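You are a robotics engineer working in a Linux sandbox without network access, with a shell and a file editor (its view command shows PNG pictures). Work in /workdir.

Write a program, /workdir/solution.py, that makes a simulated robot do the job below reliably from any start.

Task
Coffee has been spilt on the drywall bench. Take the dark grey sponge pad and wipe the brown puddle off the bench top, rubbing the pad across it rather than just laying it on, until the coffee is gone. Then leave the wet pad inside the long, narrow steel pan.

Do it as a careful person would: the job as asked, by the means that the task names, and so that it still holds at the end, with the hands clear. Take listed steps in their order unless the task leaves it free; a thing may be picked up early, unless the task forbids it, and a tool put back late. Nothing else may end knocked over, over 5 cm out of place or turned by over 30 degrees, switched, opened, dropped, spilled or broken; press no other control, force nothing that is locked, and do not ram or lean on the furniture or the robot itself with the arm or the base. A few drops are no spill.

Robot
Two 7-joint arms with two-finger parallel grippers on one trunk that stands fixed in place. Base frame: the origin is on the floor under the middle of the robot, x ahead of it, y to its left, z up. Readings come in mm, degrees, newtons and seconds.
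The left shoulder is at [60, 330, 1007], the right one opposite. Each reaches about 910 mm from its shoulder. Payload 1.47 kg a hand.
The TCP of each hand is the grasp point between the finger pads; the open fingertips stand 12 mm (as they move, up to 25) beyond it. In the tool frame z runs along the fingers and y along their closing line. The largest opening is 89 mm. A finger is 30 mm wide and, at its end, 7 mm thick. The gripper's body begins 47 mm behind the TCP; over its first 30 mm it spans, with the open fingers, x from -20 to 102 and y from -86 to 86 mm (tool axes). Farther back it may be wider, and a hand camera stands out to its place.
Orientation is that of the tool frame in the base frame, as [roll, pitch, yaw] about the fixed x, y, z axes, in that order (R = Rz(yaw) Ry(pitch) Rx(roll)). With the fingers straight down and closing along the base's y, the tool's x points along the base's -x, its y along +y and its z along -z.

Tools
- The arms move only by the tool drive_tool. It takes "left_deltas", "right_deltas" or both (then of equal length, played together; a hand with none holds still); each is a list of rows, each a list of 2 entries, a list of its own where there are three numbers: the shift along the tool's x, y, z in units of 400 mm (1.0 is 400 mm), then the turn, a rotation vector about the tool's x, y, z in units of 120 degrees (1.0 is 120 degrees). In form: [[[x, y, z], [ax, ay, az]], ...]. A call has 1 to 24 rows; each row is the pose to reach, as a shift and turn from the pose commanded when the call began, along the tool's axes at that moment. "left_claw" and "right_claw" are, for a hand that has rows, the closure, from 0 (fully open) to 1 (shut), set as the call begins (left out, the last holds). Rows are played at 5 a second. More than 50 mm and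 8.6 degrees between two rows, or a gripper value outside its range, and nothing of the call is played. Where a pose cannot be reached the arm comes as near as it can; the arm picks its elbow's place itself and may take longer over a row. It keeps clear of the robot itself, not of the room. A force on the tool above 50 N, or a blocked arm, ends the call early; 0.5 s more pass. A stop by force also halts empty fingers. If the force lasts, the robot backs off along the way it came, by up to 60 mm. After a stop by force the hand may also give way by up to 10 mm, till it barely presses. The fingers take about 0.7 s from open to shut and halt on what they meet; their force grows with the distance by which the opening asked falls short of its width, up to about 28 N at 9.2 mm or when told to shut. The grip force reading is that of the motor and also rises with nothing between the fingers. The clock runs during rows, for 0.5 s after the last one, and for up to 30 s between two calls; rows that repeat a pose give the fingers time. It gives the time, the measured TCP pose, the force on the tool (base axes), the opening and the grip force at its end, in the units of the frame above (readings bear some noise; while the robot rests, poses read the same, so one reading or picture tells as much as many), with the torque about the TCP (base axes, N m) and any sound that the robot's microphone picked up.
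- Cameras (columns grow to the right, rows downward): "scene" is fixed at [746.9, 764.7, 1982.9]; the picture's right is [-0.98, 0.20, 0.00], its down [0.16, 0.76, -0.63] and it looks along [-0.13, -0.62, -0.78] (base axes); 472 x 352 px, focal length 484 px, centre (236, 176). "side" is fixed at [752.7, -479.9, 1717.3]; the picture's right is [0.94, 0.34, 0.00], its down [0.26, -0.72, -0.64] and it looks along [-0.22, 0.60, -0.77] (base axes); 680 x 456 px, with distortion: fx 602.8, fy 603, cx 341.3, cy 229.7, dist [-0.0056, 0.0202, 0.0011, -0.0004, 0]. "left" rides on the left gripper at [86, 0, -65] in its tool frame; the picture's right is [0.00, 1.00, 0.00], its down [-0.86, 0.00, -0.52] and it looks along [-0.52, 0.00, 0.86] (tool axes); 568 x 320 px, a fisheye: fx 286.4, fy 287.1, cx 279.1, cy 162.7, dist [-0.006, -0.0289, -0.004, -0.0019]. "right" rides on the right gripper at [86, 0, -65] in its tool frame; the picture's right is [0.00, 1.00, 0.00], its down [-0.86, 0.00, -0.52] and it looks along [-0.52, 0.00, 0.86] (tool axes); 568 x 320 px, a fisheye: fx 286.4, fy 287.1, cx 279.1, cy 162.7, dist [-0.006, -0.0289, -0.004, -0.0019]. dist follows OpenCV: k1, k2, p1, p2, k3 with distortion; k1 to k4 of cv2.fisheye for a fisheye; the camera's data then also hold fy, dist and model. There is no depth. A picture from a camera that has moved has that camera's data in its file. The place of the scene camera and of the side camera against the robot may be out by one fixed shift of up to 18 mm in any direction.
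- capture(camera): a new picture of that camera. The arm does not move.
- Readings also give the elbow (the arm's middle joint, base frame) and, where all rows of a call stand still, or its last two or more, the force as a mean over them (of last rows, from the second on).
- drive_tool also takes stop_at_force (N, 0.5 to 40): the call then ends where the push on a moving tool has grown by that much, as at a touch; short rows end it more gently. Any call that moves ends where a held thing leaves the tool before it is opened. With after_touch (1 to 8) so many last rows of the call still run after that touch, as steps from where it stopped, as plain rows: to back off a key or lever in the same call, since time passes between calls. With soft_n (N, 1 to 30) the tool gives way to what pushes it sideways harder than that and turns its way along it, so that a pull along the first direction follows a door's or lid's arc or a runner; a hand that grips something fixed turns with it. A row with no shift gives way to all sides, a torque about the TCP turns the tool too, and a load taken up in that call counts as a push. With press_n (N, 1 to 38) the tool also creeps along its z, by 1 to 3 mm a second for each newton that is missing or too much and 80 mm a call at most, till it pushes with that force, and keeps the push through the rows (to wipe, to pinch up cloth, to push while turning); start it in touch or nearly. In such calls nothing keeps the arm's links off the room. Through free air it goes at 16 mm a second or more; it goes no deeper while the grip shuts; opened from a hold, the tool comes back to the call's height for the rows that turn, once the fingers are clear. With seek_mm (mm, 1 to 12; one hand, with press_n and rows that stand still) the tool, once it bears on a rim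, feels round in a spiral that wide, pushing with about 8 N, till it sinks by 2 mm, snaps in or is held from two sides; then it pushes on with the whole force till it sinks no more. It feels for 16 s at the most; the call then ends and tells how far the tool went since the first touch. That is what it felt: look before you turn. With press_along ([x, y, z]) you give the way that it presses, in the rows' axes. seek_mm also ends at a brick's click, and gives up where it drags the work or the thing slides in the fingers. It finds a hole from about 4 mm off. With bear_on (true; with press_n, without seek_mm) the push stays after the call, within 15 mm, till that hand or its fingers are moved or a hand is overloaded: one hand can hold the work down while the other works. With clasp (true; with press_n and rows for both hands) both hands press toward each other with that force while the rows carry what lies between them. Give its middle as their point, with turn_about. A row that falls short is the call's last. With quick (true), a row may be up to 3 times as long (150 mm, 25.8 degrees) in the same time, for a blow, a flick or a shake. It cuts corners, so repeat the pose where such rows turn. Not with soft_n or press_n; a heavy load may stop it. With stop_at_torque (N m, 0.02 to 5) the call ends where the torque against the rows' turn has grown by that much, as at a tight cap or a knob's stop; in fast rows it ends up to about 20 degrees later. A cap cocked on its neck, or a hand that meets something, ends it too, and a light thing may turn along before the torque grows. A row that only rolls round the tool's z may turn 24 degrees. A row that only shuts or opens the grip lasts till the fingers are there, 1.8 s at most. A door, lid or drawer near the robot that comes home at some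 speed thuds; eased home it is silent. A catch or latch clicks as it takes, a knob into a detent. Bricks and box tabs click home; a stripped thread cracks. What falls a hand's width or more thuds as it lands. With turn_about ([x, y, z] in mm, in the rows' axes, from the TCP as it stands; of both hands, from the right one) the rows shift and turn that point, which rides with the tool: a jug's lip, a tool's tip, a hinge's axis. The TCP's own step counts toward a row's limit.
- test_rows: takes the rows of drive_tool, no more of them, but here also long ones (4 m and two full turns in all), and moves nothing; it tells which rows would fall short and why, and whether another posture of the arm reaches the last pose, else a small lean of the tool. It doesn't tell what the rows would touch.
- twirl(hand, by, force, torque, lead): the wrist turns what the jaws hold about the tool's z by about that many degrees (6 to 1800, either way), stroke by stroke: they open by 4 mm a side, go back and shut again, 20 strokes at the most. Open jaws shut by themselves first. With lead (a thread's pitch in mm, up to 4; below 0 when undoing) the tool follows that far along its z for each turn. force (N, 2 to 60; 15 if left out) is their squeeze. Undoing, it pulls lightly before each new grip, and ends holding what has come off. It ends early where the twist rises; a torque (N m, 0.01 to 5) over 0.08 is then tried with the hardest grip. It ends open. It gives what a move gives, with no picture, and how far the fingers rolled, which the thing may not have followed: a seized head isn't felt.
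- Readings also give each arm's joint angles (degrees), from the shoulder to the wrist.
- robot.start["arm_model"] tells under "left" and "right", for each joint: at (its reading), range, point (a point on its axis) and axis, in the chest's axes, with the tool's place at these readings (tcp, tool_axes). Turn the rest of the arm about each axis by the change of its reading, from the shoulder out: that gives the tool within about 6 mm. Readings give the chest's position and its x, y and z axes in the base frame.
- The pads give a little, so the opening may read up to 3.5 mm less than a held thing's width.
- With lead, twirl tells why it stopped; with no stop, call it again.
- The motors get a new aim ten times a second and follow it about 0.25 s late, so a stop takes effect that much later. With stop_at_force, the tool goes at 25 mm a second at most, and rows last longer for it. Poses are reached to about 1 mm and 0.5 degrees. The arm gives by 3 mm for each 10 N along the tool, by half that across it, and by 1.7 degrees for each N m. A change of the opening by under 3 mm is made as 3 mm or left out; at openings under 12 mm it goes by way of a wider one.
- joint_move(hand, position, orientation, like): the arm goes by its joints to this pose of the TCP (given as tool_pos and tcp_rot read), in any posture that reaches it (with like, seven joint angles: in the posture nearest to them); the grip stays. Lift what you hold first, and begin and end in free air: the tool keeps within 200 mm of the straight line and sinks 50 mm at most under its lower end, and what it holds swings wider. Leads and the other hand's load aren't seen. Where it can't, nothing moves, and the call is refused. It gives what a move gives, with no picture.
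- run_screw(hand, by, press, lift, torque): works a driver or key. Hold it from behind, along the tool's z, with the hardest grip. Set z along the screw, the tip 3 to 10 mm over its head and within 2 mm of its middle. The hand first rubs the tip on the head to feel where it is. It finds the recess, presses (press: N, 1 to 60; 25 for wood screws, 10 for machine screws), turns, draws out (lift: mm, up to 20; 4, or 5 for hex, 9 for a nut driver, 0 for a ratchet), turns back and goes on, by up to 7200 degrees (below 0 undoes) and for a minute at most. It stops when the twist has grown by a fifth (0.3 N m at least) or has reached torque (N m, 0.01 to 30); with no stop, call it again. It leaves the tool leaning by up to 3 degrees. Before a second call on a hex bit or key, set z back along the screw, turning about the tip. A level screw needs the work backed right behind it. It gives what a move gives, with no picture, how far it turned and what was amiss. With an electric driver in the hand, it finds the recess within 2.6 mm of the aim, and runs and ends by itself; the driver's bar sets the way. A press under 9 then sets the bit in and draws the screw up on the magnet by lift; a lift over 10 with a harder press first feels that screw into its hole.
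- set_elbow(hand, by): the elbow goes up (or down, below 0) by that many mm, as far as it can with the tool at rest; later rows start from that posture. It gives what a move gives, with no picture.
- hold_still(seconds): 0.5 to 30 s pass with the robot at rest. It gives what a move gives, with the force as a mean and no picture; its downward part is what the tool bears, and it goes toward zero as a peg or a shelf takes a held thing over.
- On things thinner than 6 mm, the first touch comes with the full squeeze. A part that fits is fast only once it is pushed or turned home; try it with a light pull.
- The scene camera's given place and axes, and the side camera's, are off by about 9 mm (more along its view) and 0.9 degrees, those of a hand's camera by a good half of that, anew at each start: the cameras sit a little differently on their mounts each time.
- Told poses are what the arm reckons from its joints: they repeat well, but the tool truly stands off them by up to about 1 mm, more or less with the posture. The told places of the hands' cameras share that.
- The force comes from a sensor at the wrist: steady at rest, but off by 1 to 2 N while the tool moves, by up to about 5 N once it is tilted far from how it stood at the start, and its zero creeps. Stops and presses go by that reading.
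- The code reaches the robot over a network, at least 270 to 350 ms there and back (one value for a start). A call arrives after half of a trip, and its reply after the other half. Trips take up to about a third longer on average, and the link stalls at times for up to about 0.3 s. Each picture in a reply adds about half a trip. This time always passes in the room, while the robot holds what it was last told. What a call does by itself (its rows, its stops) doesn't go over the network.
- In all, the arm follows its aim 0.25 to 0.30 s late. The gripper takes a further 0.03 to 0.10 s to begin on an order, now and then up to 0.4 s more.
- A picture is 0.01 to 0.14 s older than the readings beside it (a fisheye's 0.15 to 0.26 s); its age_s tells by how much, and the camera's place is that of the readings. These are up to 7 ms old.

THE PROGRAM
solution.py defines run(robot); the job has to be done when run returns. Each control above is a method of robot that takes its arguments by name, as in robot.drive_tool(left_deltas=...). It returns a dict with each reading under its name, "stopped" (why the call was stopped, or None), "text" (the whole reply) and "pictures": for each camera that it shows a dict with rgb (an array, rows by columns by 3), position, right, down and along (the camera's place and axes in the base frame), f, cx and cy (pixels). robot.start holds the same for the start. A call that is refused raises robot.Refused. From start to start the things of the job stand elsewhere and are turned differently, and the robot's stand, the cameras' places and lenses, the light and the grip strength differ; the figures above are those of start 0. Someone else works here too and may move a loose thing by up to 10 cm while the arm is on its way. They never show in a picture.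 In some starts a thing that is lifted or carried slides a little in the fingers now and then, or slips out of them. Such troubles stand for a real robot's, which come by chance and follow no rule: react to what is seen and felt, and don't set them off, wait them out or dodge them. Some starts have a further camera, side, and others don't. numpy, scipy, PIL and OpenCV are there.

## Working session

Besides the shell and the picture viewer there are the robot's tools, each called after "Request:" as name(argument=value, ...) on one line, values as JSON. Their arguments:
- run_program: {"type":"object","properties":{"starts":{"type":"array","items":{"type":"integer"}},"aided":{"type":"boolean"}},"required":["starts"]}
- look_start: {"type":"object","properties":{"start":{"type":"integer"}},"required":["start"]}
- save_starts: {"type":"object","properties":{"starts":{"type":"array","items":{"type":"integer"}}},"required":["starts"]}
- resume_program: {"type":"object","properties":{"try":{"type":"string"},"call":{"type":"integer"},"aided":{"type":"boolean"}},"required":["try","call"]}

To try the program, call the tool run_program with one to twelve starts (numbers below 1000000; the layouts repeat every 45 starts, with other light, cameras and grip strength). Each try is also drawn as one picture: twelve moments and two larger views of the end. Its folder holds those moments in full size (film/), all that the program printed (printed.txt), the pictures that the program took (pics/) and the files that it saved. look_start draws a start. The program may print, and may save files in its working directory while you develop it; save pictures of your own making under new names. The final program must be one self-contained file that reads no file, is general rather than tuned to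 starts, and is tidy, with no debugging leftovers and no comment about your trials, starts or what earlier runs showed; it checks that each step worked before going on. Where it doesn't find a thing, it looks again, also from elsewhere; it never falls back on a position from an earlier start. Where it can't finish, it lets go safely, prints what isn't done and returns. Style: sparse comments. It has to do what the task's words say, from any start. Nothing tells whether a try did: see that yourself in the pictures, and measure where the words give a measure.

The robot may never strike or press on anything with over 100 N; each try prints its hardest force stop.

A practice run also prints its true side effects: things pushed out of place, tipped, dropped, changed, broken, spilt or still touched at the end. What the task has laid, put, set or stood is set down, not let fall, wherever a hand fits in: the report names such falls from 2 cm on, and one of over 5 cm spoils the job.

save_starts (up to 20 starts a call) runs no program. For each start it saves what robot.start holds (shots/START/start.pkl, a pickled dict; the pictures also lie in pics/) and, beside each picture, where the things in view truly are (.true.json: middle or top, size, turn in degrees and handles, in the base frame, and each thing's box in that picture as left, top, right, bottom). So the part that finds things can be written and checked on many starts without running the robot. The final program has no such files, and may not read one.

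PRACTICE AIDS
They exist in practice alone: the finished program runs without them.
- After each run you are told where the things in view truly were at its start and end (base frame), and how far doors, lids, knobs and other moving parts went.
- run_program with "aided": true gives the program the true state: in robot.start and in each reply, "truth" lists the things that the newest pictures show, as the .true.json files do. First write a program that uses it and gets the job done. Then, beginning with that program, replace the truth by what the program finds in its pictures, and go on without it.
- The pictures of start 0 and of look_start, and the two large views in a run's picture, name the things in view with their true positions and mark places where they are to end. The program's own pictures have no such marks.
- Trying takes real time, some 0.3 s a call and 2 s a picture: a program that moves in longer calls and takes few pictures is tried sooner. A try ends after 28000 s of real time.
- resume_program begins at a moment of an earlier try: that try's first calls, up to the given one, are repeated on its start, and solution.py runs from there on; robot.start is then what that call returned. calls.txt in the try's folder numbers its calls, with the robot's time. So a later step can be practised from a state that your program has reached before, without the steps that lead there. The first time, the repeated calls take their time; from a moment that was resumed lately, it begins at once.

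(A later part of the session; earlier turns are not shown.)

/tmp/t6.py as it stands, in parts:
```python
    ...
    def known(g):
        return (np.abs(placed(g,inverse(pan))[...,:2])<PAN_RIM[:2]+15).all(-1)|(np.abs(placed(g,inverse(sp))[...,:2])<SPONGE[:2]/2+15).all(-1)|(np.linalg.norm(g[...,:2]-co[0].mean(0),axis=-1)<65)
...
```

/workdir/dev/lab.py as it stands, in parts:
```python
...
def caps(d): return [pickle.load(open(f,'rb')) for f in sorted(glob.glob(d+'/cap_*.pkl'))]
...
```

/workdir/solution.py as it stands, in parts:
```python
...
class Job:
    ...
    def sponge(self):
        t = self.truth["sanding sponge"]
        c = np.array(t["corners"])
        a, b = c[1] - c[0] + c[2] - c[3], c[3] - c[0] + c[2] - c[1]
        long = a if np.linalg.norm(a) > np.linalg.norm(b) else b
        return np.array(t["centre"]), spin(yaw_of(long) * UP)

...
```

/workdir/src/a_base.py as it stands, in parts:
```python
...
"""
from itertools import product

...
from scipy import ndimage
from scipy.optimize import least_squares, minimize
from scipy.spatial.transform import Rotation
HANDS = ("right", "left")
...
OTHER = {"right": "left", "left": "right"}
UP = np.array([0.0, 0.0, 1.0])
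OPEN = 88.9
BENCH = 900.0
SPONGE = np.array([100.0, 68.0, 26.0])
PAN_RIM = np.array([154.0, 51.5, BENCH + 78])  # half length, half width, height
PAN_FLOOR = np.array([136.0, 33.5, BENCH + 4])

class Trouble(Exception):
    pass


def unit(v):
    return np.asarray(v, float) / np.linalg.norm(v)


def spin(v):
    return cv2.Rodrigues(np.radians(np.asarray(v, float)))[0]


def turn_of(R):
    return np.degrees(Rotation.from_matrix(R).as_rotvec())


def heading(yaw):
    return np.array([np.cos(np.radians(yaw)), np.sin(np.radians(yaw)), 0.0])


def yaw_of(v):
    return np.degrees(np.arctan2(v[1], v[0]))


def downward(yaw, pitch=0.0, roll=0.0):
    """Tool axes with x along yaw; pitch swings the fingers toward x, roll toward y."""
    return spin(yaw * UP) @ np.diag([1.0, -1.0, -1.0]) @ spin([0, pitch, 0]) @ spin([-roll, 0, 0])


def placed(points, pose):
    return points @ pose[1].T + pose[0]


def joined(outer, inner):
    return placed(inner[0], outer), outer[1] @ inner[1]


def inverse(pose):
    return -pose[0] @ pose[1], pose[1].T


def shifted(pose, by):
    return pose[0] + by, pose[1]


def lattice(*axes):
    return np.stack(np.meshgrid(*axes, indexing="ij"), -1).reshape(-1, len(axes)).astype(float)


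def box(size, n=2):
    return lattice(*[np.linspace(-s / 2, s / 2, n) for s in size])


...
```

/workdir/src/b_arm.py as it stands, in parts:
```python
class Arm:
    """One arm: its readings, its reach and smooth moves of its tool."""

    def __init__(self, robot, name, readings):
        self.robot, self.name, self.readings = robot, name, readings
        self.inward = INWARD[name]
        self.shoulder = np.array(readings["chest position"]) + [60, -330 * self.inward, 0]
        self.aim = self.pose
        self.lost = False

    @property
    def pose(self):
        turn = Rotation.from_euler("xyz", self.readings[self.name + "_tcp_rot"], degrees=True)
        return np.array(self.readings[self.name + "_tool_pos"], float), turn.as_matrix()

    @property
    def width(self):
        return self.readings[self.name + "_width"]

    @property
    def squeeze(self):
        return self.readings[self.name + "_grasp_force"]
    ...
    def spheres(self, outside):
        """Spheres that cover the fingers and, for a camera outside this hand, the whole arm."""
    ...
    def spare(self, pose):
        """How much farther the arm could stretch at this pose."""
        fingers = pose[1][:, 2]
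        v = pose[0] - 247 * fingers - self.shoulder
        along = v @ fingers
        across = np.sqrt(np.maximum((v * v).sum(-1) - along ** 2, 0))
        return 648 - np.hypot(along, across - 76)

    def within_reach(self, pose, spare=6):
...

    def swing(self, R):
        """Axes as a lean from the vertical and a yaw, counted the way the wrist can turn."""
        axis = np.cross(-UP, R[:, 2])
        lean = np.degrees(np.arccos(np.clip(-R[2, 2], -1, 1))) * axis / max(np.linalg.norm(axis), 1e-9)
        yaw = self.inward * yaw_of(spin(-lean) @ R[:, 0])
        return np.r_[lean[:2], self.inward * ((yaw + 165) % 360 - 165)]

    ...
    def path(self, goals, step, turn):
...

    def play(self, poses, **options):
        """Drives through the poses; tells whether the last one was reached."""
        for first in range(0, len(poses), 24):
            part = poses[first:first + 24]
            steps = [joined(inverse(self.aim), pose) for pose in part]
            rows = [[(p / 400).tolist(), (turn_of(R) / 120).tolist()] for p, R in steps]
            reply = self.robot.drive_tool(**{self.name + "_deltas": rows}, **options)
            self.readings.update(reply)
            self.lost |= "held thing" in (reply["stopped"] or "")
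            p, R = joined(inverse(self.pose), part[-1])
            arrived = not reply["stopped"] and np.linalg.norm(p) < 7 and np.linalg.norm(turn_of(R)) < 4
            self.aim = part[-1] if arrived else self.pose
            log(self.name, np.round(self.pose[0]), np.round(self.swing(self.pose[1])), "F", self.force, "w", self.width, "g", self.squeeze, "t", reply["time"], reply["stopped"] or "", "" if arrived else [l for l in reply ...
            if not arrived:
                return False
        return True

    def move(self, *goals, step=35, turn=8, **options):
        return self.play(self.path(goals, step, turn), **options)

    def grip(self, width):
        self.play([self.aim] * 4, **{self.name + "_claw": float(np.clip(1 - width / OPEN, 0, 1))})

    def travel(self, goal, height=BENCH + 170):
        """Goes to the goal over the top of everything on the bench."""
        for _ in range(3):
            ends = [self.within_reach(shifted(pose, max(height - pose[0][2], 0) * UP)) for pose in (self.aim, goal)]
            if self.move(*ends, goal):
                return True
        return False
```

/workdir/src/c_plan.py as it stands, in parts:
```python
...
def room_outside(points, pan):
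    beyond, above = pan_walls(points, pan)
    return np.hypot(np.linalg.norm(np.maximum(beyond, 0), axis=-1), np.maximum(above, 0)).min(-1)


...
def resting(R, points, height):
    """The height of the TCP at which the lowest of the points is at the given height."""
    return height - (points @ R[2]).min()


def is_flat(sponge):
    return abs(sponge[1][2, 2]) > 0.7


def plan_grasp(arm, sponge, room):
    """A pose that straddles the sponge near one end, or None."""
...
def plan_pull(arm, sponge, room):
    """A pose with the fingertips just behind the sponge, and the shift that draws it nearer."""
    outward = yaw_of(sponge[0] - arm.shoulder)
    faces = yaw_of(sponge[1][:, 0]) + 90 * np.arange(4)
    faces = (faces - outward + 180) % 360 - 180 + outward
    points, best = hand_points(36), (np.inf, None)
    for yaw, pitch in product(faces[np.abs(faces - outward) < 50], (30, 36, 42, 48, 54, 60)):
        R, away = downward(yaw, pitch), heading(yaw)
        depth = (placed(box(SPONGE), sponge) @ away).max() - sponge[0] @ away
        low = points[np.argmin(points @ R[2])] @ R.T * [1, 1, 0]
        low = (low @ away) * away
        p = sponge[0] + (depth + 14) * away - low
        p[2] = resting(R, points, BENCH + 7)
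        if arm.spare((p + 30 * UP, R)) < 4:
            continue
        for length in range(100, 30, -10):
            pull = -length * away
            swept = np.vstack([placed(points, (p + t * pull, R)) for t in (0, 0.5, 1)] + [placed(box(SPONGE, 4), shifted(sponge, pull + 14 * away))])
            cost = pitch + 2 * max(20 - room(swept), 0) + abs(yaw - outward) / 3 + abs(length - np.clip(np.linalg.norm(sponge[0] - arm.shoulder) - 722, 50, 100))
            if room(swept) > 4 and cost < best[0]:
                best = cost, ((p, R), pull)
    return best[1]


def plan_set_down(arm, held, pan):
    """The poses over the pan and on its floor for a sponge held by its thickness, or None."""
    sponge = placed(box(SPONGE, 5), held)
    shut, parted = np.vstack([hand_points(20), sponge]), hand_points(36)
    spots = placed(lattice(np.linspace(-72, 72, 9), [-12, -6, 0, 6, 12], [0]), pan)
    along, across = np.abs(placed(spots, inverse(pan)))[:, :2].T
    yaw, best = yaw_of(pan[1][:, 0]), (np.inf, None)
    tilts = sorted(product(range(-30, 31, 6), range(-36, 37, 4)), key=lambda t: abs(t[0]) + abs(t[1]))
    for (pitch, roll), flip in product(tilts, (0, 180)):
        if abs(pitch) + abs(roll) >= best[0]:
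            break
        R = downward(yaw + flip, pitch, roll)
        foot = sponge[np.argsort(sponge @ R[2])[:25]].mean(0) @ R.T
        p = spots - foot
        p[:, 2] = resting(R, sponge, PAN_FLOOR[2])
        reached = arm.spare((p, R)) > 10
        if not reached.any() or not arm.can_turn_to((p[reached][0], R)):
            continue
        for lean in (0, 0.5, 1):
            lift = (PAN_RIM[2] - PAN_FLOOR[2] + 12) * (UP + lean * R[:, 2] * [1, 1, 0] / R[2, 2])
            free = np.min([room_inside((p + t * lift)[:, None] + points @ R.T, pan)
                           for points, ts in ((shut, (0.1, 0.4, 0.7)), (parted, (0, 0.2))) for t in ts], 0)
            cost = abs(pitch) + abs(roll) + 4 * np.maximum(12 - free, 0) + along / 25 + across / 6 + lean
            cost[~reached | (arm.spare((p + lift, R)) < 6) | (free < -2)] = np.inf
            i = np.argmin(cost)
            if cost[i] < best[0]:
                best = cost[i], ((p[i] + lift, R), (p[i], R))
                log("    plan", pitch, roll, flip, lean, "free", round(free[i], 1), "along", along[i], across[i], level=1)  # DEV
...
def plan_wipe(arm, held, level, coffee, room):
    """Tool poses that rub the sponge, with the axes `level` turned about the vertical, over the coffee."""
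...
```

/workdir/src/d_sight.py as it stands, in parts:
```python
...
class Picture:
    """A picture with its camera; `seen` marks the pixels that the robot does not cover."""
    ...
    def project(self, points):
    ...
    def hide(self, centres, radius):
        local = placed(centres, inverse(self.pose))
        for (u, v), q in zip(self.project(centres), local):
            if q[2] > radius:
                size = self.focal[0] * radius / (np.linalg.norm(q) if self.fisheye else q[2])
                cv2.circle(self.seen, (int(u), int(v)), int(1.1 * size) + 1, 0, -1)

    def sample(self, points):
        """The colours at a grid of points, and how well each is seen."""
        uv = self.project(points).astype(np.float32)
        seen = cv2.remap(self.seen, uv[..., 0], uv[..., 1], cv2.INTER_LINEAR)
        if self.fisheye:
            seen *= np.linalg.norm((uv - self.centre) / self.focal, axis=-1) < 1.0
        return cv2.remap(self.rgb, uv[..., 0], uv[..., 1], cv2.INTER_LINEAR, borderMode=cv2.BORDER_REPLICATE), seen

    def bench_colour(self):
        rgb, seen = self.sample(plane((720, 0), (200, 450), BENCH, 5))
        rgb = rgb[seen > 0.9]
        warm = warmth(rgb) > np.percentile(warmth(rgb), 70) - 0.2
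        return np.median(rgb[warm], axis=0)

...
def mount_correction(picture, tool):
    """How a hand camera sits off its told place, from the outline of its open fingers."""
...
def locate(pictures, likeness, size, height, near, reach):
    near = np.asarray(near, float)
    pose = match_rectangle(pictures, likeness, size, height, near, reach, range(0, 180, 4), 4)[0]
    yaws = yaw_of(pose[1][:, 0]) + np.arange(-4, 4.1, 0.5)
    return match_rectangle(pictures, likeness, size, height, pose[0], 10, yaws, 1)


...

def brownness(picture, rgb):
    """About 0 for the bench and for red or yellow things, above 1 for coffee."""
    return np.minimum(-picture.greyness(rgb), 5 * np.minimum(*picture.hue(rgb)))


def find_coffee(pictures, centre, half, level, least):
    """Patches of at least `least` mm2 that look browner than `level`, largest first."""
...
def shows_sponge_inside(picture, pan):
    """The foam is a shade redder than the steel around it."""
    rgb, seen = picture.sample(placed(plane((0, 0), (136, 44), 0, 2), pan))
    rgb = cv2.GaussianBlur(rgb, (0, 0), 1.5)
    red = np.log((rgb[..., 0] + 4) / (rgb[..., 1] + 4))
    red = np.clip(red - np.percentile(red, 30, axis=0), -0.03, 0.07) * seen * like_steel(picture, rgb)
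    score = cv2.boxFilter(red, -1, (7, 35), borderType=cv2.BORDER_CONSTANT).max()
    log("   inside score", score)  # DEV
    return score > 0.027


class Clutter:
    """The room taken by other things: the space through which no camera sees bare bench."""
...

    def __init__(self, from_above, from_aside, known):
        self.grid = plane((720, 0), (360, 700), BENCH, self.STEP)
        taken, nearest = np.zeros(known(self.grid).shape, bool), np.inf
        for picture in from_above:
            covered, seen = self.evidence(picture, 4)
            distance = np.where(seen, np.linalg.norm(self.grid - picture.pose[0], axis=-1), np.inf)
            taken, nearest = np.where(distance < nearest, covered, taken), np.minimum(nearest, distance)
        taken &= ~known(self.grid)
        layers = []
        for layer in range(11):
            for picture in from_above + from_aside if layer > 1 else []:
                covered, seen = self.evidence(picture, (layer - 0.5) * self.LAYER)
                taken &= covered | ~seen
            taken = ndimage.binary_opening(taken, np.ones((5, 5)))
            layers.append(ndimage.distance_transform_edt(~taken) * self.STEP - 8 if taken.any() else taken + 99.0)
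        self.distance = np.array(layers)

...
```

View /workdir/dev/m.png

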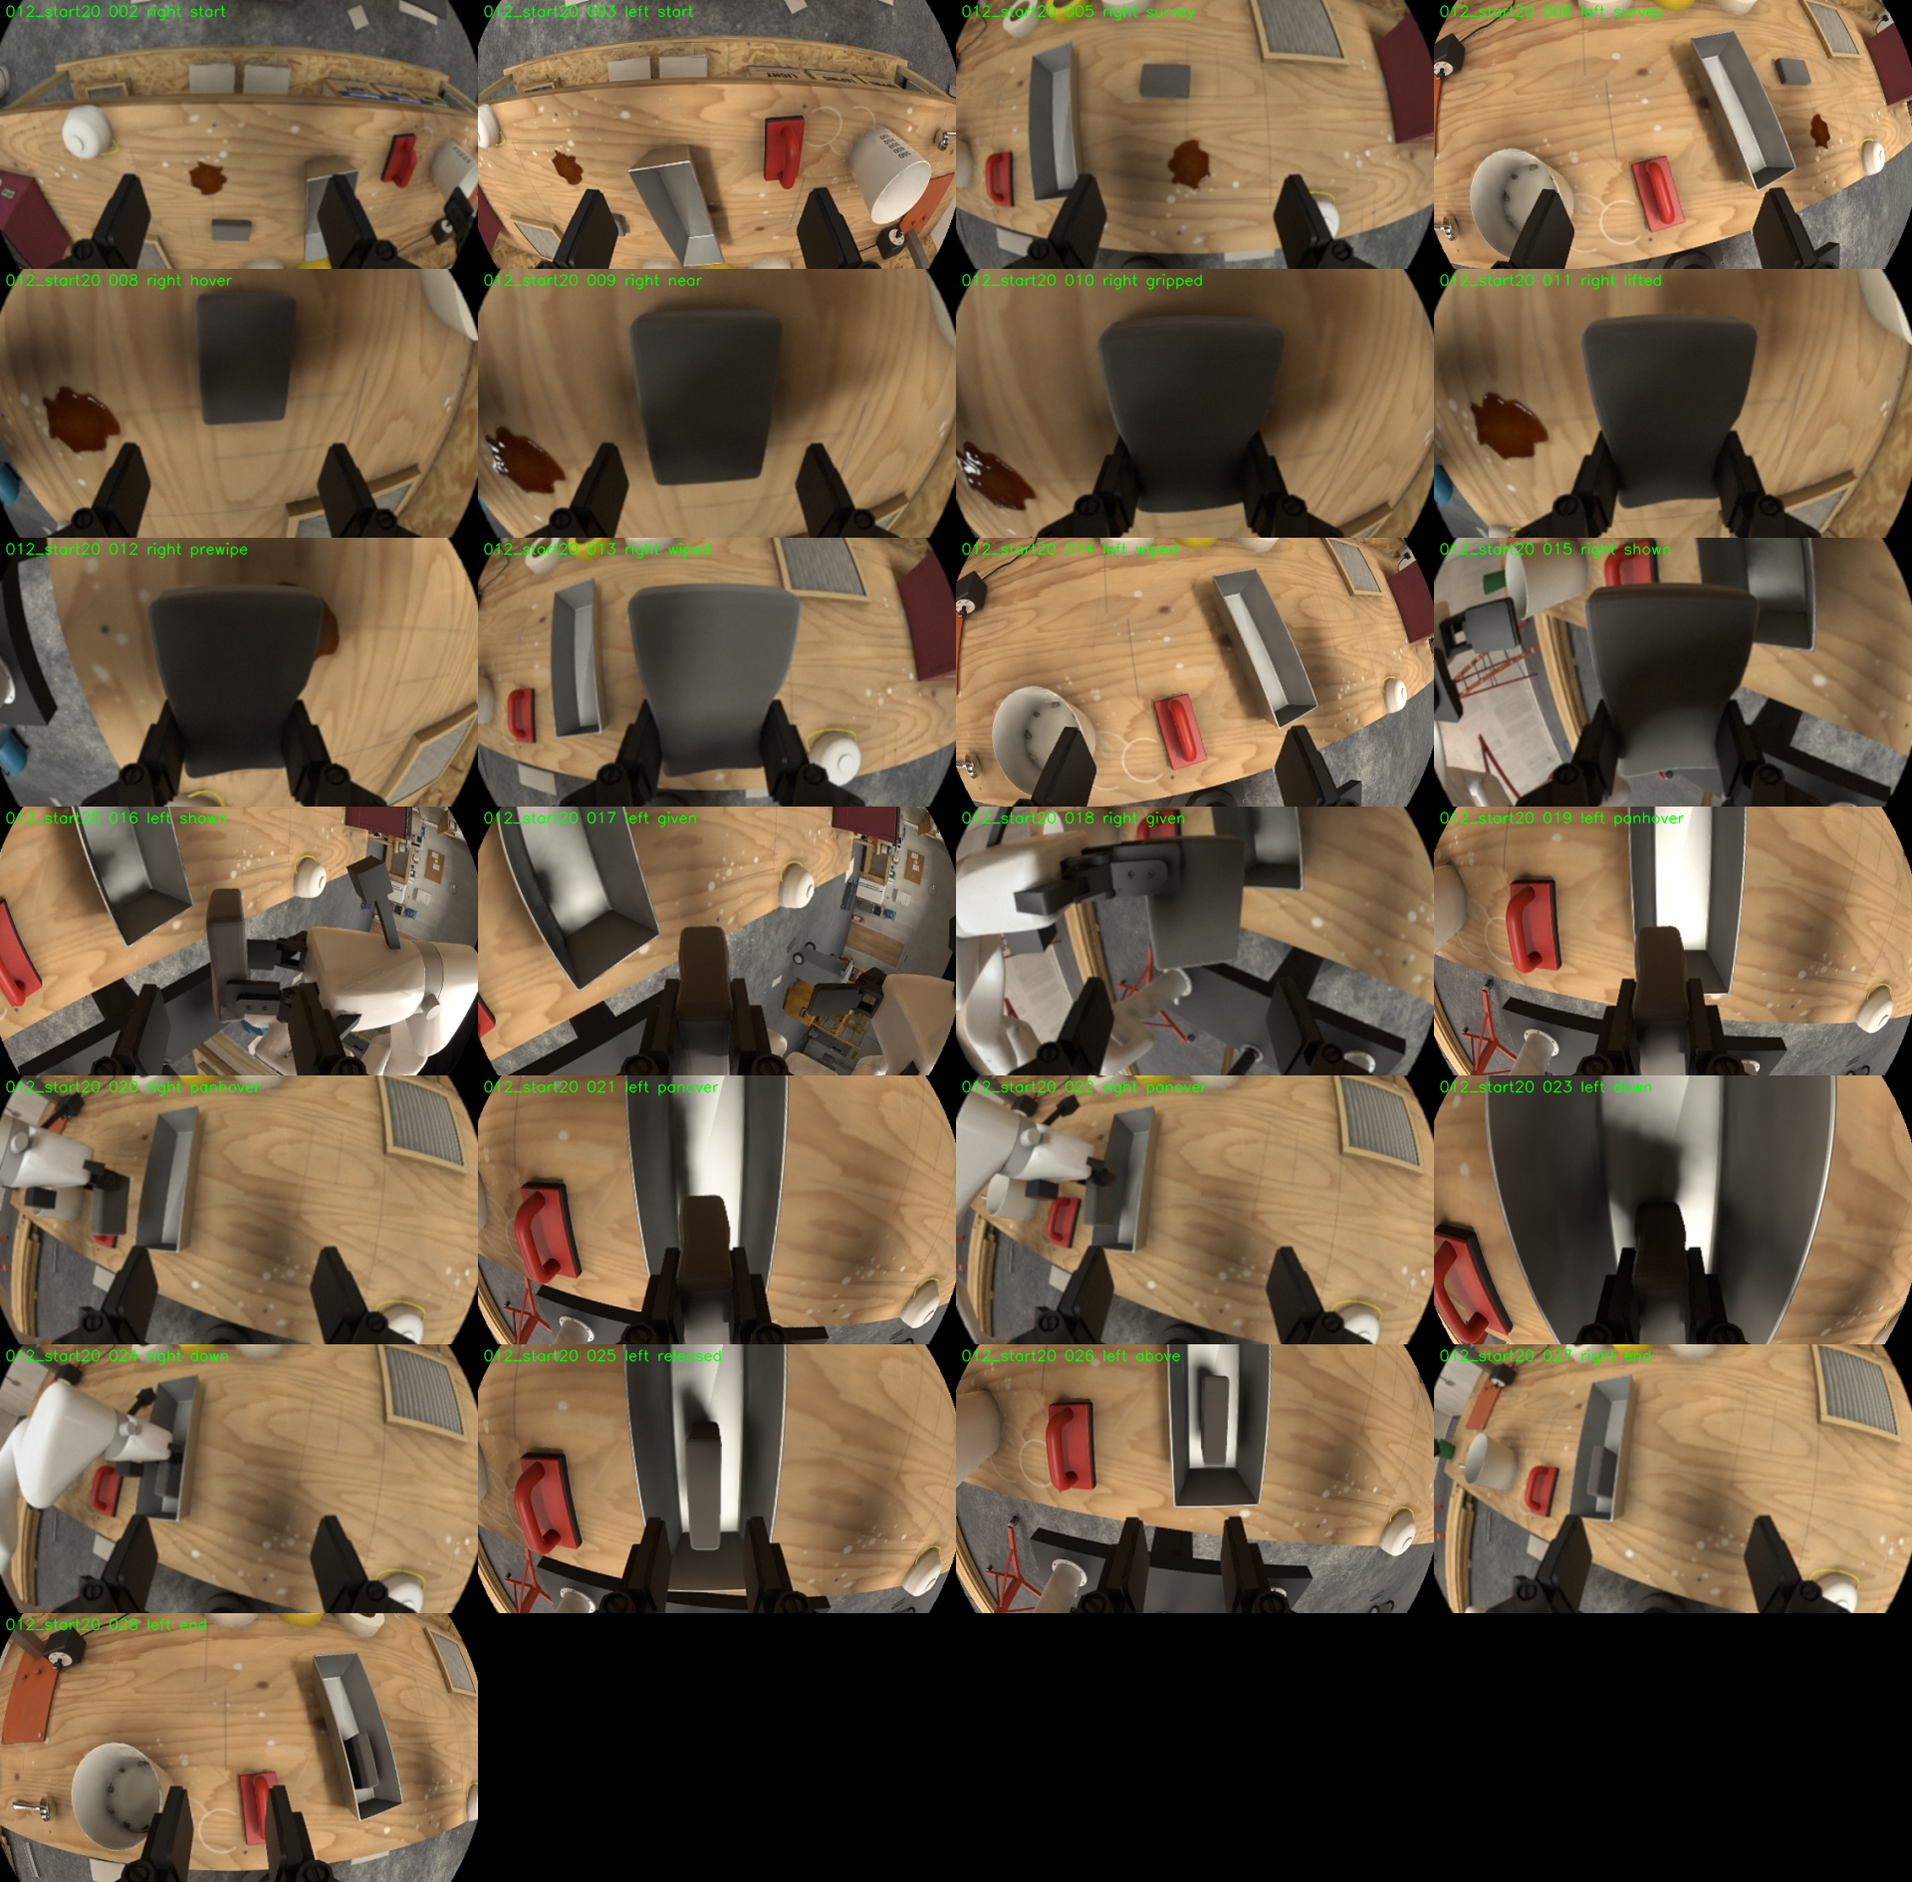

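```bash
cd /workdir && cp -r src src_e7 && python3 - <<'E'
import re
def sub(path,a,b,n=1):
    s=open(path).read(); assert s.count(a)>=1,(path,a); open(path,'w').write(s.replace(a,b) if n==0 else s.replace(a,b,n))

A='src/a_base.py'
sub(A,"from scipy.optimize import least_squares, minimize","from scipy.optimize import minimize")
sub(A,'''OPEN = 88.9
''','''OPEN = 88.9
CAMERA = np.array([86.0, 0.0, -65.0])  # in the tool frame; it looks 31 degrees toward the fingers
''')
sub(A,'''class Trouble(Exception):
    pass
''','''class Setback(Exception):
    """A step did not work out; the job goes on from a new look at the bench."""
''')
sub(A,'''def lattice(*axes):''','''def apart(a, b, length):
    """How far the ends of a thing of this length move between two of its poses."""
    return np.linalg.norm(a[0] - b[0]) + np.linalg.norm(np.cross(a[1][:, 0], b[1][:, 0])) * length / 2


def lattice(*axes):''')

B='src/b_arm.py'
sub(B,'''        self.lost = False
''','''        self.stopped = None
''')
sub(B,'''    @property
    def squeeze(self):
        return self.readings[self.name + "_grasp_force"]
''','''    @property
    def holds(self):
        return self.readings[self.name + "_grasp_force"] > 1.5
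''')
sub(B,'''    def swing(self, R):''','''    def viewpoint(self, eye, target):
        """The pose with the camera looking at the target from the eye, or from as near it as the arm reaches."""
        outward = yaw_of(eye - self.shoulder)
        for short in range(0, 400, 10):
            at = eye - short * heading(outward)
            R = spin(lean_of(target - at)) @ downward(outward, 31)
            pose = at - R @ CAMERA, R
            if self.spare(pose) > 12:
                break
        return pose

    def swing(self, R):''')
sub(B,'''        axis = np.cross(-UP, R[:, 2])
        lean = np.degrees(np.arccos(np.clip(-R[2, 2], -1, 1))) * axis / max(np.linalg.norm(axis), 1e-9)
''','''        lean = lean_of(R[:, 2])
''')
sub(A,'''def downward(''','''def lean_of(v):
    """The turn that takes straight down into this direction."""
    axis = np.cross(-UP, v)
    return np.degrees(np.arctan2(np.linalg.norm(axis), -v[2])) * axis / max(np.linalg.norm(axis), 1e-9)


def downward(''')
s=open(B).read()
i=s.index('    def play(self')
s=s[:i]+'''    def play(self, poses, **options):
        """Drives through the poses; tells whether the last one was reached."""
        for first in range(0, len(poses), 24):
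            part = poses[first:first + 24]
            steps = [joined(inverse(self.aim), pose) for pose in part]
            rows = [[(p / 400).tolist(), (turn_of(R) / 120).tolist()] for p, R in steps]
            reply = self.robot.drive_tool(**{self.name + "_deltas": rows}, **options)
            self.readings.update(reply)
            self.stopped = reply["stopped"]
            p, R = joined(inverse(self.pose), part[-1])
            miss = max(np.linalg.norm(p), 2 * np.linalg.norm(turn_of(R)))
            self.aim = self.pose if self.stopped or miss > 3 else part[-1]
            log(self.name, np.round(self.pose[0]), np.round(self.swing(self.pose[1])), "F", self.force, "w", self.width, "g", self.readings[self.name + "_grasp_force"], "t", reply["time"], "miss", round(miss, 1), reply["stopped"] or "", "" if miss < 3 else [l for l in reply["text"].split("\\n") if not l.startswith(("time", "left_", "right_", "chest"))])  # DEV
            if self.stopped or miss > 8:
                return False
        return True

    def move(self, *goals, step=35, turn=8, **options):
        return self.play(self.path(goals, step, turn), **options)

    def grip(self, width):
        self.play([self.aim] * 4, **{self.name + "_claw": float(np.clip(1 - width / OPEN, 0, 1))})

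    def travel(self, goal, height=BENCH + 190):
        """Goes to the goal over the top of everything on the bench."""
        for _ in range(3):
            ends = [self.within_reach(shifted(pose, max(height - pose[0][2], 0) * UP)) for pose in (self.aim, goal)]
            if self.move(*ends, goal):
                return
            if self.stopped:
                break
        raise Setback(f"the {self.name} arm was held up on its way")
'''
open(B,'w').write(s)

C='src/c_plan.py'
sub(C,'''def plan_set_down(arm, held, pan):
    """The poses over the pan and on its floor for a sponge held by its thickness, or None."""''','''def plan_set_down(arm, held, pan, gap):
    """The poses over the pan and `gap` above its floor for a sponge held by its thickness, or None."""''')
sub(C,"p[:, 2] = resting(R, sponge, PAN_FLOOR[2])","p[:, 2] = resting(R, sponge, PAN_FLOOR[2] + gap)")
sub(C,"lift = (PAN_RIM[2] - PAN_FLOOR[2] + 12) *","lift = (PAN_RIM[2] - PAN_FLOOR[2] - gap + 12) *")
sub(C,"(30, 36, 42, 48, 54, 60)","(30, 36, 42, 48, 54)")
open(C,'a').write('''

def plan_rest(arm, held, level, room):
    """A pose that lays the sponge on a free spot near the middle of the bench, or None."""
    spots = lattice([570, 620, 670], np.arange(-300, 301, 50))
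    for spot in sorted(spots, key=lambda spot: np.linalg.norm(spot - [600, 0])):
        course = plan_wipe(arm, held, level, spot[None], room)
        if course:
            return course[-1]
''')

D='src/d_sight.py'
sub(D,'''    def sample(self, points):''','''    def hide_box(self, pose, size):
        outline = cv2.convexHull(self.project(placed(box(size, 7), pose)).astype(np.int32))
        cv2.fillConvexPoly(self.seen, outline, 0)

    def hide_pan(self, pan):
        self.hide_box(shifted(pan, -30 * UP), (2 * PAN_RIM[0] + 4, 2 * PAN_RIM[1] + 8, 64))

    def sample(self, points):''')
sub(D,'''def brownness(''','''def find_pan(pictures, near, reach):
    pose, fit, seen = locate(pictures, like_steel, 2 * PAN_RIM[:2], PAN_RIM[2], near, reach)
    log("   pan", pose[0], round(yaw_of(pose[1][:, 0]), 1), "fit %.2f seen %.2f" % (fit, seen))  # DEV
    return pose if fit > 0.6 and seen > 0.5 else None


def find_sponge(pictures, near, reach):
    """The pose of the sponge's middle, whether it lies flat or stands on edge, or None."""
    best = 0.62, None
    for outline, height, tipped in (((98, 66), 22, 0), ((98, 28), 62, 90)):
        (p, R), fit, seen = locate(pictures, like_sponge, outline, BENCH + height, near, reach)
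        log("   sponge", tipped, p, round(yaw_of(R[:, 0]), 1), "fit %.2f seen %.2f" % (fit, seen))  # DEV
        R = R @ spin([tipped, 0, 0])
        if fit > best[0] and seen > 0.5:
            best = fit, (np.r_[p[:2], BENCH + np.abs(R[2]) @ SPONGE / 2], R)
    return best[1]


def brownness(''')
sub(D,"return score > 0.027","return score > 0.04")
sub(D,'''    def __init__(self, from_above, from_aside, known):''','''    def __init__(self, from_above, from_aside):''')
sub(D,'''np.zeros(known(self.grid).shape, bool), np.inf''','''False, np.inf''')
sub(D,'''        taken &= ~known(self.grid)
''','')
E
cat > src/e_job.py <<'E'


class Job:
    """What is known of the bench, and the steps of the work."""
    MIDDLE, EXTENT = (720, 0), (260, 480)

    def __init__(self, robot):
        self.robot, self.readings = robot, dict(robot.start)
        self.arms = {name: Arm(robot, name, self.readings) for name in HANDS}
        self.cameras = {}
        for name, data in robot.start["pictures"].items():
            picture = Picture(data)
            picture.wood = picture.bench_colour()
            correction = mount_correction(picture, self.arms[name].pose) if name in HANDS else np.zeros(6)
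            self.cameras[name] = correction, picture.wood
            keep(name, robot.start, "start")  # DEV
        self.pan = self.sponge = self.clutter = None
        self.spill = self.coffee = None  # points of the puddle as first seen, and of what is left
        self.picker = None
        self.holder = self.held = self.level = None  # the sponge in the tool frame, and its axes at rest
        self.wipes, self.clean, self.in_pan = 0, False, False

    def other(self, arm):
        return self.arms[OTHER[arm.name]]

    def look(self, camera):
        correction, wood = self.cameras[camera]
        reply = self.robot.capture(camera=camera)
        keep(camera, {**self.readings, **reply}, None, self)  # DEV
        picture = Picture(reply["pictures"][camera], correction)
        picture.wood = wood
        for arm in self.arms.values():
            for centres, radius in arm.spheres(outside=arm.name != camera):
                picture.hide(centres, radius)
        if self.holder:
            picture.hide_box(joined(self.holder.pose, self.held), SPONGE + 12)
        return picture

    def watch_pan(self, arm, work):
        """Keeps this hand out of the way of the work, with its camera on the pan."""
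        side = -arm.inward
        arm.travel(arm.viewpoint(np.array([665, side * max(250, side * work[1] + 340), BENCH + 430]), self.pan[0]))

    def room_by_pan(self, points):
        return room_outside(points, self.pan)

    def room(self, points):
        return min(self.room_by_pan(points), self.clutter.room(points))

    def survey(self):
        """Finds the pan, the sponge and the coffee, from other places too if need be."""
        if self.holder and not self.holder.holds:
            self.holder = None
        self.pan = self.sponge = None
        for x, y in ((665, 250), (600, 400), (540, 190)):
            for arm in sorted(self.arms.values(), key=lambda arm: -arm.inward * arm.aim[0][1]):
                eye = np.array([x, -arm.inward * y, BENCH + 430])
                arm.travel(arm.viewpoint(eye, np.array([750, -arm.inward * 250, BENCH])))
            missing = self.read_bench([self.look(name) for name in HANDS])
            if not missing:
                return
        raise Setback(f"the {missing} is not to be seen")

    def read_bench(self, pictures):
        """Takes what it can from two pictures of the bench; returns what is still missing."""
        self.pan = self.pan or find_pan(pictures, self.MIDDLE, self.EXTENT)
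        if self.pan is None:
            return "pan"
        if self.holder:
            return None
        inside = any([shows_sponge_inside(picture, self.pan) for picture in pictures])
        for picture in pictures:
            picture.hide_pan(self.pan)
        if self.spill is None:
            puddles = find_coffee(pictures, self.MIDDLE, self.EXTENT, 0.8, 300)
            log("   puddles", [(p.mean(0), len(p) * 2.25) for p in puddles])  # DEV
            if not puddles:
                return "coffee"
            self.spill = self.coffee = puddles[0]
            self.picker = self.arms["right" if self.spill[:, 1].mean() < 0 else "left"]
        self.sponge = find_sponge(pictures, self.MIDDLE, self.EXTENT)
        if self.sponge is None:
            self.in_pan = inside
            return None if inside else "sponge"
        for picture in pictures:
            picture.hide_box(self.sponge, SPONGE + 16)
            picture.hide_box((np.r_[self.spill.mean(0), BENCH], np.eye(3)), np.r_[np.ptp(self.spill, axis=0) + 20, 0])
        self.clutter = Clutter(pictures, [self.look(name) for name in self.cameras if name not in HANDS])

    def check_pan(self):
        """Makes sure that the pan stands where it did; returns the hands' pictures."""
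        pictures = {name: self.look(name) for name in HANDS}
        pan = find_pan(pictures.values(), self.pan[0], 120)
        if pan is None or apart(pan, self.pan, 2 * PAN_RIM[0]) > 20:
            raise Setback("the pan is not where it was")
        return pictures

    def check_hold(self):
        if not self.holder.holds:
            self.holder = None
            raise Setback("the sponge is not in the fingers")

    def follow_sponge(self, arm):
        """Finds the sponge anew under this hand; returns how far it is from where it was."""
        picture = self.check_pan()[arm.name]
        picture.hide_pan(self.pan)
        before, self.sponge = self.sponge, find_sponge([picture], self.sponge[0], 120)
        if self.sponge is None:
            raise Setback("the sponge is not where it was")
        return apart(before, self.sponge, SPONGE[0])

    def pick_up(self):
        for _ in range(7):
            for room, arm in product((self.room, self.room_by_pan), (self.picker, self.other(self.picker))):
                grasp = plan_grasp(arm, self.sponge, room)
                pull = None if grasp else plan_pull(arm, self.sponge, room)
                if grasp or pull:
                    break
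            else:
                raise Setback("no hand can get at the sponge")
            log("pick", arm.name, room.__name__, "pull" if pull else "grasp")  # DEV
            self.watch_pan(self.other(arm), self.sponge[0])
            if pull:
                self.draw_nearer(arm, *pull)
            elif self.grasp(arm, grasp, room):
                return
        raise Setback("the sponge could not be picked up")

    def draw_nearer(self, arm, behind, pull):
        """Hooks the fingertips behind a sponge that lies too far off for a grasp."""
        lookout = arm.viewpoint(self.sponge[0] + 190 * UP, self.sponge[0])
        arm.travel(lookout)
        if self.follow_sponge(arm) > 8:
            return
        arm.grip(36)
        arm.travel(shifted(behind, 30 * UP), BENCH + 110)
        if arm.move(behind, step=10, stop_at_force=6):
            arm.move(shifted(behind, pull), shifted(behind, 0.9 * pull), step=10)
        arm.move(shifted(arm.aim, 50 * UP), step=20)
        arm.travel(arm.viewpoint(self.sponge[0] + pull + 190 * UP, self.sponge[0] + pull), BENCH + 110)
        arm.grip(OPEN)
        self.follow_sponge(arm)

    def grasp(self, arm, grasp, room):
        """Closes in on the sponge with a look at each stage; tells whether it is in the fingers."""
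        if arm.width < OPEN - 3:
            arm.grip(OPEN)
        hover = arm.within_reach(shifted(grasp, 80 * UP))
        arm.travel(hover)
        if self.follow_sponge(arm) > 18:
            return False
        grasp, planned_for = plan_grasp(arm, self.sponge, room), self.sponge
        if grasp is None:
            return False
        arm.travel(shifted(grasp, 22 * UP), hover[0][2])
        if self.follow_sponge(arm) > 7:
            return False
        grasp = shifted(grasp, self.sponge[0] - planned_for[0])
        if not arm.move(grasp, step=10, stop_at_force=6):
            raise Setback("the fingers met something on their way down")
        arm.grip(50 if is_flat(self.sponge) else 18)
        self.look(arm.name)  # DEV
        p, R = joined(inverse(grasp), self.sponge)
        R = max((R * flip for flip in ([1, 1, 1], [1, -1, -1], [-1, 1, -1], [-1, -1, 1])), key=np.trace)
        self.holder, self.held, self.level = arm, (p, R), grasp[1] @ R
        arm.move(shifted(grasp, 20 * UP), arm.within_reach(shifted(grasp, 70 * UP)), step=20)
        self.check_hold()
        return True

    def plan_on_bench(self, planner, *arguments):
        arguments = self.holder, self.held, self.level, *arguments
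        return planner(*arguments, self.room) or planner(*arguments, self.room_by_pan)

    def wipe(self):
        arm = self.holder
        course = self.plan_on_bench(plan_wipe, self.coffee)
        if course is None:
            self.pass_on("the coffee is out of this hand's reach")
        course = [shifted(pose, -2 * UP) for pose in course]
        self.watch_pan(self.other(arm), course[-1][0])
        arm.travel(arm.within_reach(shifted(course[0], 60 * UP)))
        self.check_hold()
        self.check_pan()
        arm.move(shifted(course[0], 16 * UP), step=25)
        unloaded = arm.force[2]
        touched = arm.move(course[0], step=5, stop_at_force=15) and arm.force[2] - unloaded > 1
        rubbed = touched and arm.move(*course[1:], step=13)
        arm.move(shifted(arm.aim, 25 * UP), step=12)
        self.check_hold()
        if not rubbed:
            self.lay_down()
            raise Setback("the sponge did not bear on the bench as it should")

    def remains(self):
        """Looks at the wiped place with the free hand; returns the points that are still brown."""
        arm, free = self.holder, self.other(self.holder)
        middle = np.r_[self.spill.mean(0), BENCH]
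        aside = np.array([580, middle[1] - 260 * arm.inward, BENCH + 200])
        arm.travel(arm.within_reach((aside, arm.aim[1])))
        for offset in ([0, 0, 300], [-60, 120 * arm.inward, 330]):
            free.travel(free.viewpoint(middle + offset, middle))
            self.check_hold()
            picture = self.look(free.name)
            if picture.sample(np.c_[self.spill, np.full(len(self.spill), BENCH)][None])[1].mean() > 0.99:
                patches = find_coffee([picture], middle[:2], np.ptp(self.spill, axis=0) / 2 + 60, 0.5, 8)
                log("   remains", [(p.mean(0), len(p) * 2.25) for p in patches])  # DEV
                return np.vstack(patches + [np.zeros((0, 2))])
        raise Setback("the wiped place is hidden")

    def wipe_up(self):
        while not self.clean and self.wipes < 6:
            self.wipe()
            self.wipes += 1
            left = self.remains()
            # Small spots that further rubbing does not shrink are marks in the wood.
            self.clean = len(left) == 0 or 0.7 * len(self.coffee) < len(left) < 0.04 * len(self.spill)
            self.coffee = left

    def hand_over(self):
        """The free hand takes the sponge by its thickness, at the end that the holder leaves free."""
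        giver, taker = self.holder, self.other(self.holder)
        shown = np.array([570, -10 * giver.inward, BENCH + 200]), downward(0, 0, -45 * giver.inward)
        take = joined(shown, (np.array([32, -33 * giver.inward, 0]), spin([-90 * giver.inward, 0, 0])))
        ready = shifted(take, -75 * take[1][:, 2])
        taker.travel(shifted(ready, -120 * take[1][:, 2]))
        giver.travel(joined(shown, inverse(shifted(self.held, [0, 0, 5]))))
        self.check_hold()
        taker.grip(70)
        taker.move(ready)
        if taker.move(take, step=15, stop_at_force=8):
            taker.grip(18)
        if not taker.holds or taker.width > 26:
            taker.grip(70)
            taker.move(ready, step=15)
            self.check_hold()
            self.watch_pan(taker, shown[0])
            self.lay_down()
            raise Setback("the other hand did not get hold of the sponge")
        giver.grip(82)
        giver.move(shifted(giver.aim, -70 * giver.aim[1][:, 2]), step=15)
        self.holder, self.held = taker, joined(inverse(take), shown)
        self.level = downward(0) @ self.held[1]
        self.check_hold()

    def put_in_pan(self):
        arm = self.holder
        plan = next(filter(None, (plan_set_down(arm, self.held, self.pan, gap) for gap in (0, 15, 35))), None)
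        if plan is None:
            self.pass_on("the pan is out of this hand's reach")
        over, down = plan
        self.watch_pan(self.other(arm), self.pan[0])
        arm.travel(arm.within_reach(shifted(over, 60 * UP)))
        arm.move(over, step=20, stop_at_force=8)
        self.check_hold()
        self.check_pan()
        log("down", down[0])  # DEV
        try:
            for force in (3, 5):
                arm.move(shifted(down, 10 * unit(down[0] - over[0])), step=10, stop_at_force=force)
                self.check_hold()
                if arm.pose[0][2] < down[0][2] + 10:
                    break
            else:
                raise Setback("the sponge met something above the pan's floor")
            self.check_pan()
            arm.grip(36)
            self.holder = None
        finally:
            arm.move(over, step=12)

    def lay_down(self):
        arm = self.holder
        rest = self.plan_on_bench(plan_rest)
        if rest is None:
            raise Setback("there is no free spot for the sponge")
        self.watch_pan(self.other(arm), rest[0])
        arm.travel(shifted(rest, 25 * UP))
        arm.move(rest, step=6, stop_at_force=4)
        arm.grip(OPEN if arm.width > 35 else 50)
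        self.holder = None
        arm.move(shifted(arm.aim, 50 * UP), step=15)

    def pass_on(self, why):
        """Lays the sponge down for the other hand to pick up."""
        self.picker = self.other(self.holder)
        self.lay_down()
        raise Setback(why)

    def work(self):
        for _ in range(10):
            try:
                self.survey()
                if self.in_pan:
                    return
                if not self.holder:
                    self.pick_up()
                self.wipe_up()
                if self.holder.width > 35:
                    self.hand_over()
                self.put_in_pan()
            except (Setback, self.robot.Refused) as setback:
                print("Trying again:", setback)
                log("SETBACK", setback)  # DEV

    def give_up(self):
        steps = [self.lay_down] if self.holder and self.holder.holds and self.pan else []
        for step in steps + [partial(arm.travel, arm.aim, BENCH + 300) for arm in self.arms.values()]:
            with suppress(Setback, self.robot.Refused):
                step()


def run(robot):
    job = Job(robot)
    job.work()
    if not job.in_pan:
        job.give_up()
        print("Not done: the sponge is not in the pan.")
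    if not job.clean:
        print("Not done: the coffee is not all wiped up.")
E
sed -i 's/^from itertools import product/from contextlib import suppress\nfrom functools import partial\nfrom itertools import product/' src/a_base.py
cat > src/z_dev.py <<'E'


import pickle as _pickle
import sys as _sys
_count = [0]


def log(*a, level=0):
    if not level:
        np.set_printoptions(precision=1, suppress=True, linewidth=250)
        with open('log.txt', 'a') as f:
            print(*a, file=f)


def keep(camera, reply, extra=None, job=None):
    _count[0] += 1
    d = {k: v for k, v in reply.items() if k not in ("pictures", "text", "arm_model")}
    d["picture"] = reply["pictures"][camera]
    d["camera"] = camera
    if job is not None:
        names, f = [], _sys._getframe(2)
        while f and f.f_code.co_name != "work":
            if not f.f_code.co_name.startswith("<"):
                names.append(f.f_code.co_name)
            f = f.f_back
        extra = ".".join(names[::-1][-3:])
        d["state"] = {k: getattr(job, k) for k in ("pan", "sponge", "spill", "held", "cameras")}
        d["state"]["holder"] = job.holder and job.holder.name
        log("   look", _count[0], camera, extra)
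    d["extra"] = extra
    _pickle.dump(d, open("cap_%03d_%s.pkl" % (_count[0], camera), "wb"))
    out = []
    for t in reply.get("truth") or []:
        if "sponge" in t["name"]:
            k = np.array(t["corners"])
            a, b = k[1] - k[0] + k[2] - k[3], k[3] - k[0] + k[2] - k[1]
            out += ["sponge", t["centre"], round(yaw_of(a if np.linalg.norm(a) > np.linalg.norm(b) else b) % 180, 1)]
        if "pan" in t["name"]:
            out += ["pan", t["centre"], t["yaw"] % 180]
    if out:
        log("      TRUE", *out)
E
cat > build.sh <<'E'
#!/bin/bash
cd /workdir
if [ "$1" = final ]; then cat src/a_base.py src/b_arm.py src/c_plan.py src/d_sight.py src/e_job.py | grep -v '# DEV$' > solution.py
else cat src/a_base.py src/b_arm.py src/c_plan.py src/d_sight.py src/e_job.py src/z_dev.py $1 > solution.py; fi
python3 -c "import ast;ast.parse(open('solution.py').read())" && wc -l solution.py
E
chmod +x build.sh && ./build.sh
```

```text
967 solution.py
```

```bash
cd /workdir && python3 - <<'E'
exec(open('dev/lab.py').read())
C=caps('runs/012_start20'); r=dict(C[1]); r['chest position']=[0,0,1007.1]
R,L=Arm(None,'right',r),Arm(None,'left',r)
for a,eye,t in [(R,(665,-250,1330),(750,-250,900)),(L,(665,250,1330),(750,250,900)),(R,(665,-250,1330),(850,276,978)),(R,(665,-340,1330),(531,0,978)),(L,(601,-250,1200),(601,-250,900)),(L,(651,-250,1200),(651,-250,900)),(L,(601,-150,1200),(601,-150,900)),(R,(816,-100,1103),(816,-100,913)),(R,(900,-100,1103),(900,-100,913)),(R,(600,-400,1330),(750,-250,900)),(R,(540,-190,1330),(750,-250,900))]:
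    p=a.viewpoint(np.array(eye,float),np.array(t,float)); print(a.name,eye,t,'tcp',p[0],'eye',placed(CAMERA,p),'swing',a.swing(p[1]),'spare',round(a.spare(p)))
for x in (540,570,600):
    shown=np.array([x,-10,1100.]),downward(0,0,-45); take=joined(shown,(np.array([32,-33,0]),spin([-90,0,0])))
    g=joined(shown,inverse((np.array([17,0,23.]),np.eye(3))))
    print(x,R.spare(g),L.spare(take),L.spare(shifted(take,-75*take[1][:,2])),L.spare(shifted(take,-195*take[1][:,2])),R.spare(shifted(g,-70*g[1][:,2])))
E
```

```text
right (665, -250, 1330) (750, -250, 900) tcp [ 645.3 -255.3 1224.2] eye [ 665. -250. 1330.] swing [  4.2 -41.9   8. ] spare 141
left (665, 250, 1330) (750, 250, 900) tcp [ 645.3  255.3 1224.2] eye [ 665.  250. 1330.] swing [ -4.2 -41.9  -8. ] spare 141
right (665, -250, 1330) (850, 276, 978) tcp [ 656.  -167.5 1261.2] eye [ 665. -250. 1330.] swing [ 50.3 -55.5  -9.1] spare 189
right (665, -340, 1330) (531, 0, 978) tcp [ 600.1 -276.7 1271.7] eye [ 665. -340. 1330.] swing [ 39.1 -16.8 -12.9] spare 58
left (601, -250, 1200) (601, -250, 900) tcp [ 573.6 -220.6 1100. ] eye [ 601. -250. 1200.] swing [-22.7 -21.1 -47. ] spare 28
left (651, -250, 1200) (651, -250, 900) tcp [ 612.8 -212.5 1097.5] eye [ 636.7 -236.  1200. ] swing [-24.4 -24.8 -44.5] spare 25
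left (601, -150, 1200) (601, -150, 900) tcp [ 570.9 -123.3 1100. ] eye [ 601. -150. 1200.] swing [-20.6 -23.2 -41.6] spare 90
right (816, -100, 1103) (816, -100, 913) tcp [ 777.5 -111.7 1003. ] eye [ 816. -100. 1103.] swing [  9.  -29.7  16.9] spare 65
right (900, -100, 1103) (900, -100, 913) tcp [ 852.2 -113.1  999.3] eye [ 880.7 -105.3 1103. ] swing [  9.8 -35.7  15.3] spare 19
right (600, -400, 1330) (750, -250, 900) tcp [ 593.2 -361.7 1229.4] eye [ 600. -400. 1330.] swing [ 11.7 -49.6 -13.5] spare 206
right (540, -190, 1330) (750, -250, 900) tcp [ 548.5 -214.7 1225.4] eye [ 540. -190. 1330.] swing [  3.4 -55.4  20.6] spare 254
540 164.0991065452002 116.93352266332136 97.13913689016749 47.07285803133959 143.6406819683923
570 139.1297243433806 91.48511853167963 72.56546814514229 24.46921495444019 119.63724161727805
600 113.7007107200759 65.64891208394988 47.54277691718312 1.304850643797863 95.10400840303896
```

```bash
cd /workdir && python3 - <<'E'
exec(open('dev/lab.py').read())
C=caps('runs/012_start20')
for c in C[:9]: print(c['camera'],c['extra'],c['picture']['position'],c['picture']['along'],c['right_tool_pos'])
E
```

```text
scene start [ 672.1 -671.9 1561.1] [-0.2  0.8 -0.6] [340.4, -194.4, 1219.2]
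right start [ 253.4 -194.  1283.3] [ 0.5 -0.  -0.9] [340.4, -194.4, 1219.2]
left start [ 298.1   67.6 1265.7] [ 0.5 -0.  -0.9] [340.4, -194.4, 1219.2]
side start [ 887.4  320.6 1675.5] [-0.4 -0.5 -0.8] [340.4, -194.4, 1219.2]
right survey [ 569.9 -250.  1355.5] [ 0.2  0.  -1. ] [549.9, -250.3, 1250.1]
left survey [ 571.3  266.5 1354.9] [ 0.2 -0.2 -1. ] [549.9, -250.3, 1250.1]
scene survey [ 672.1 -671.9 1561.1] [-0.2  0.8 -0.6] [549.9, -250.3, 1250.1]
right hover [ 743.7 -133.  1074.4] [ 0.1 -0.5 -0.9] [747.3, -220.6, 1010.8]
right near [ 760.7 -130.4 1016.4] [ 0.1 -0.5 -0.9] [764.1, -217.1, 953.2]
```

```bash
cd /workdir && python3 - <<'E'
def sub(path,a,b):
    s=open(path).read(); assert s.count(a)==1,(path,a); open(path,'w').write(s.replace(a,b))
J='src/e_job.py'
sub(J,"for x, y in ((665, 250), (600, 400), (540, 190)):","for x, y in ((600, 250), (700, 400), (500, 190)):")
sub(J,"eye = np.array([x, -arm.inward * y, BENCH + 430])","eye = np.array([x, -arm.inward * y, BENCH + 490])")
sub(J,"np.array([750, -arm.inward * 250, BENCH])","np.array([x + 95, -arm.inward * 250, BENCH])")
sub(J,"np.array([665, side * max(250, side * work[1] + 340), BENCH + 430])","np.array([620, side * max(260, side * work[1] + 360), BENCH + 470])")
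E
./build.sh
```

```text
967 solution.py
```

Request:
run_program(starts=[45,47], aided=true)

```text
start 45: the program ran to its end; ended at 136 s after 58 calls; force stops 0; side effects: none; picture: runs/013_start45/film.png
truly, at the start (base frame, mm): sanding sponge middle [766.0, -100.0, 913.0]; mud pan middle [757.0, 119.0, 939.0], turned 153.0 degrees; dust mask middle [566.0, -369.0, 932.0], turned -90.0 degrees
truly, at the end (base frame, mm): sanding sponge middle [710.0, 140.0, 938.0]; mud pan middle [757.0, 119.0, 939.0], turned 153.0 degrees; rubber float middle [546.0, 300.0, 937.0], turned 5.0 degrees; dust mask middle [566.0, -369.0, 932.0], turned -90.0 degrees; joint compound tub middle [566.0, 520.0, 970.0], turned -90.0 degrees

start 47: the program ran to its end; ended at 345 s after 158 calls; force stops 0; side effects: none; picture: runs/013_start47/film.png
truly, at the start (base frame, mm): sanding sponge middle [816.0, -100.0, 913.0]; mud pan middle [781.0, 184.0, 939.0], turned 103.0 degrees; dust mask middle [562.0, -400.0, 932.0], turned -90.0 degrees
truly, at the end (base frame, mm): sanding sponge middle [765.0, 249.0, 938.0]; mud pan middle [781.0, 184.0, 939.0], turned 103.0 degrees; rubber float middle [596.0, 300.0, 937.0], turned 5.0 degrees; joint compound tub middle [616.0, 520.0, 970.0], turned -90.0 degrees
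Trying again: the sponge is not where it was
Trying again: the sponge is not where it was
Trying again: the sponge is not where it was
Trying again: the sponge is not where it was
Trying again: the sponge is not where it was
Trying again: the sponge is not where it was
Trying again: the sponge is not where it was
Trying again: the sponge is not where it was
Trying again: the sponge is not where it was
Not done: the sponge is not in the pan.
```

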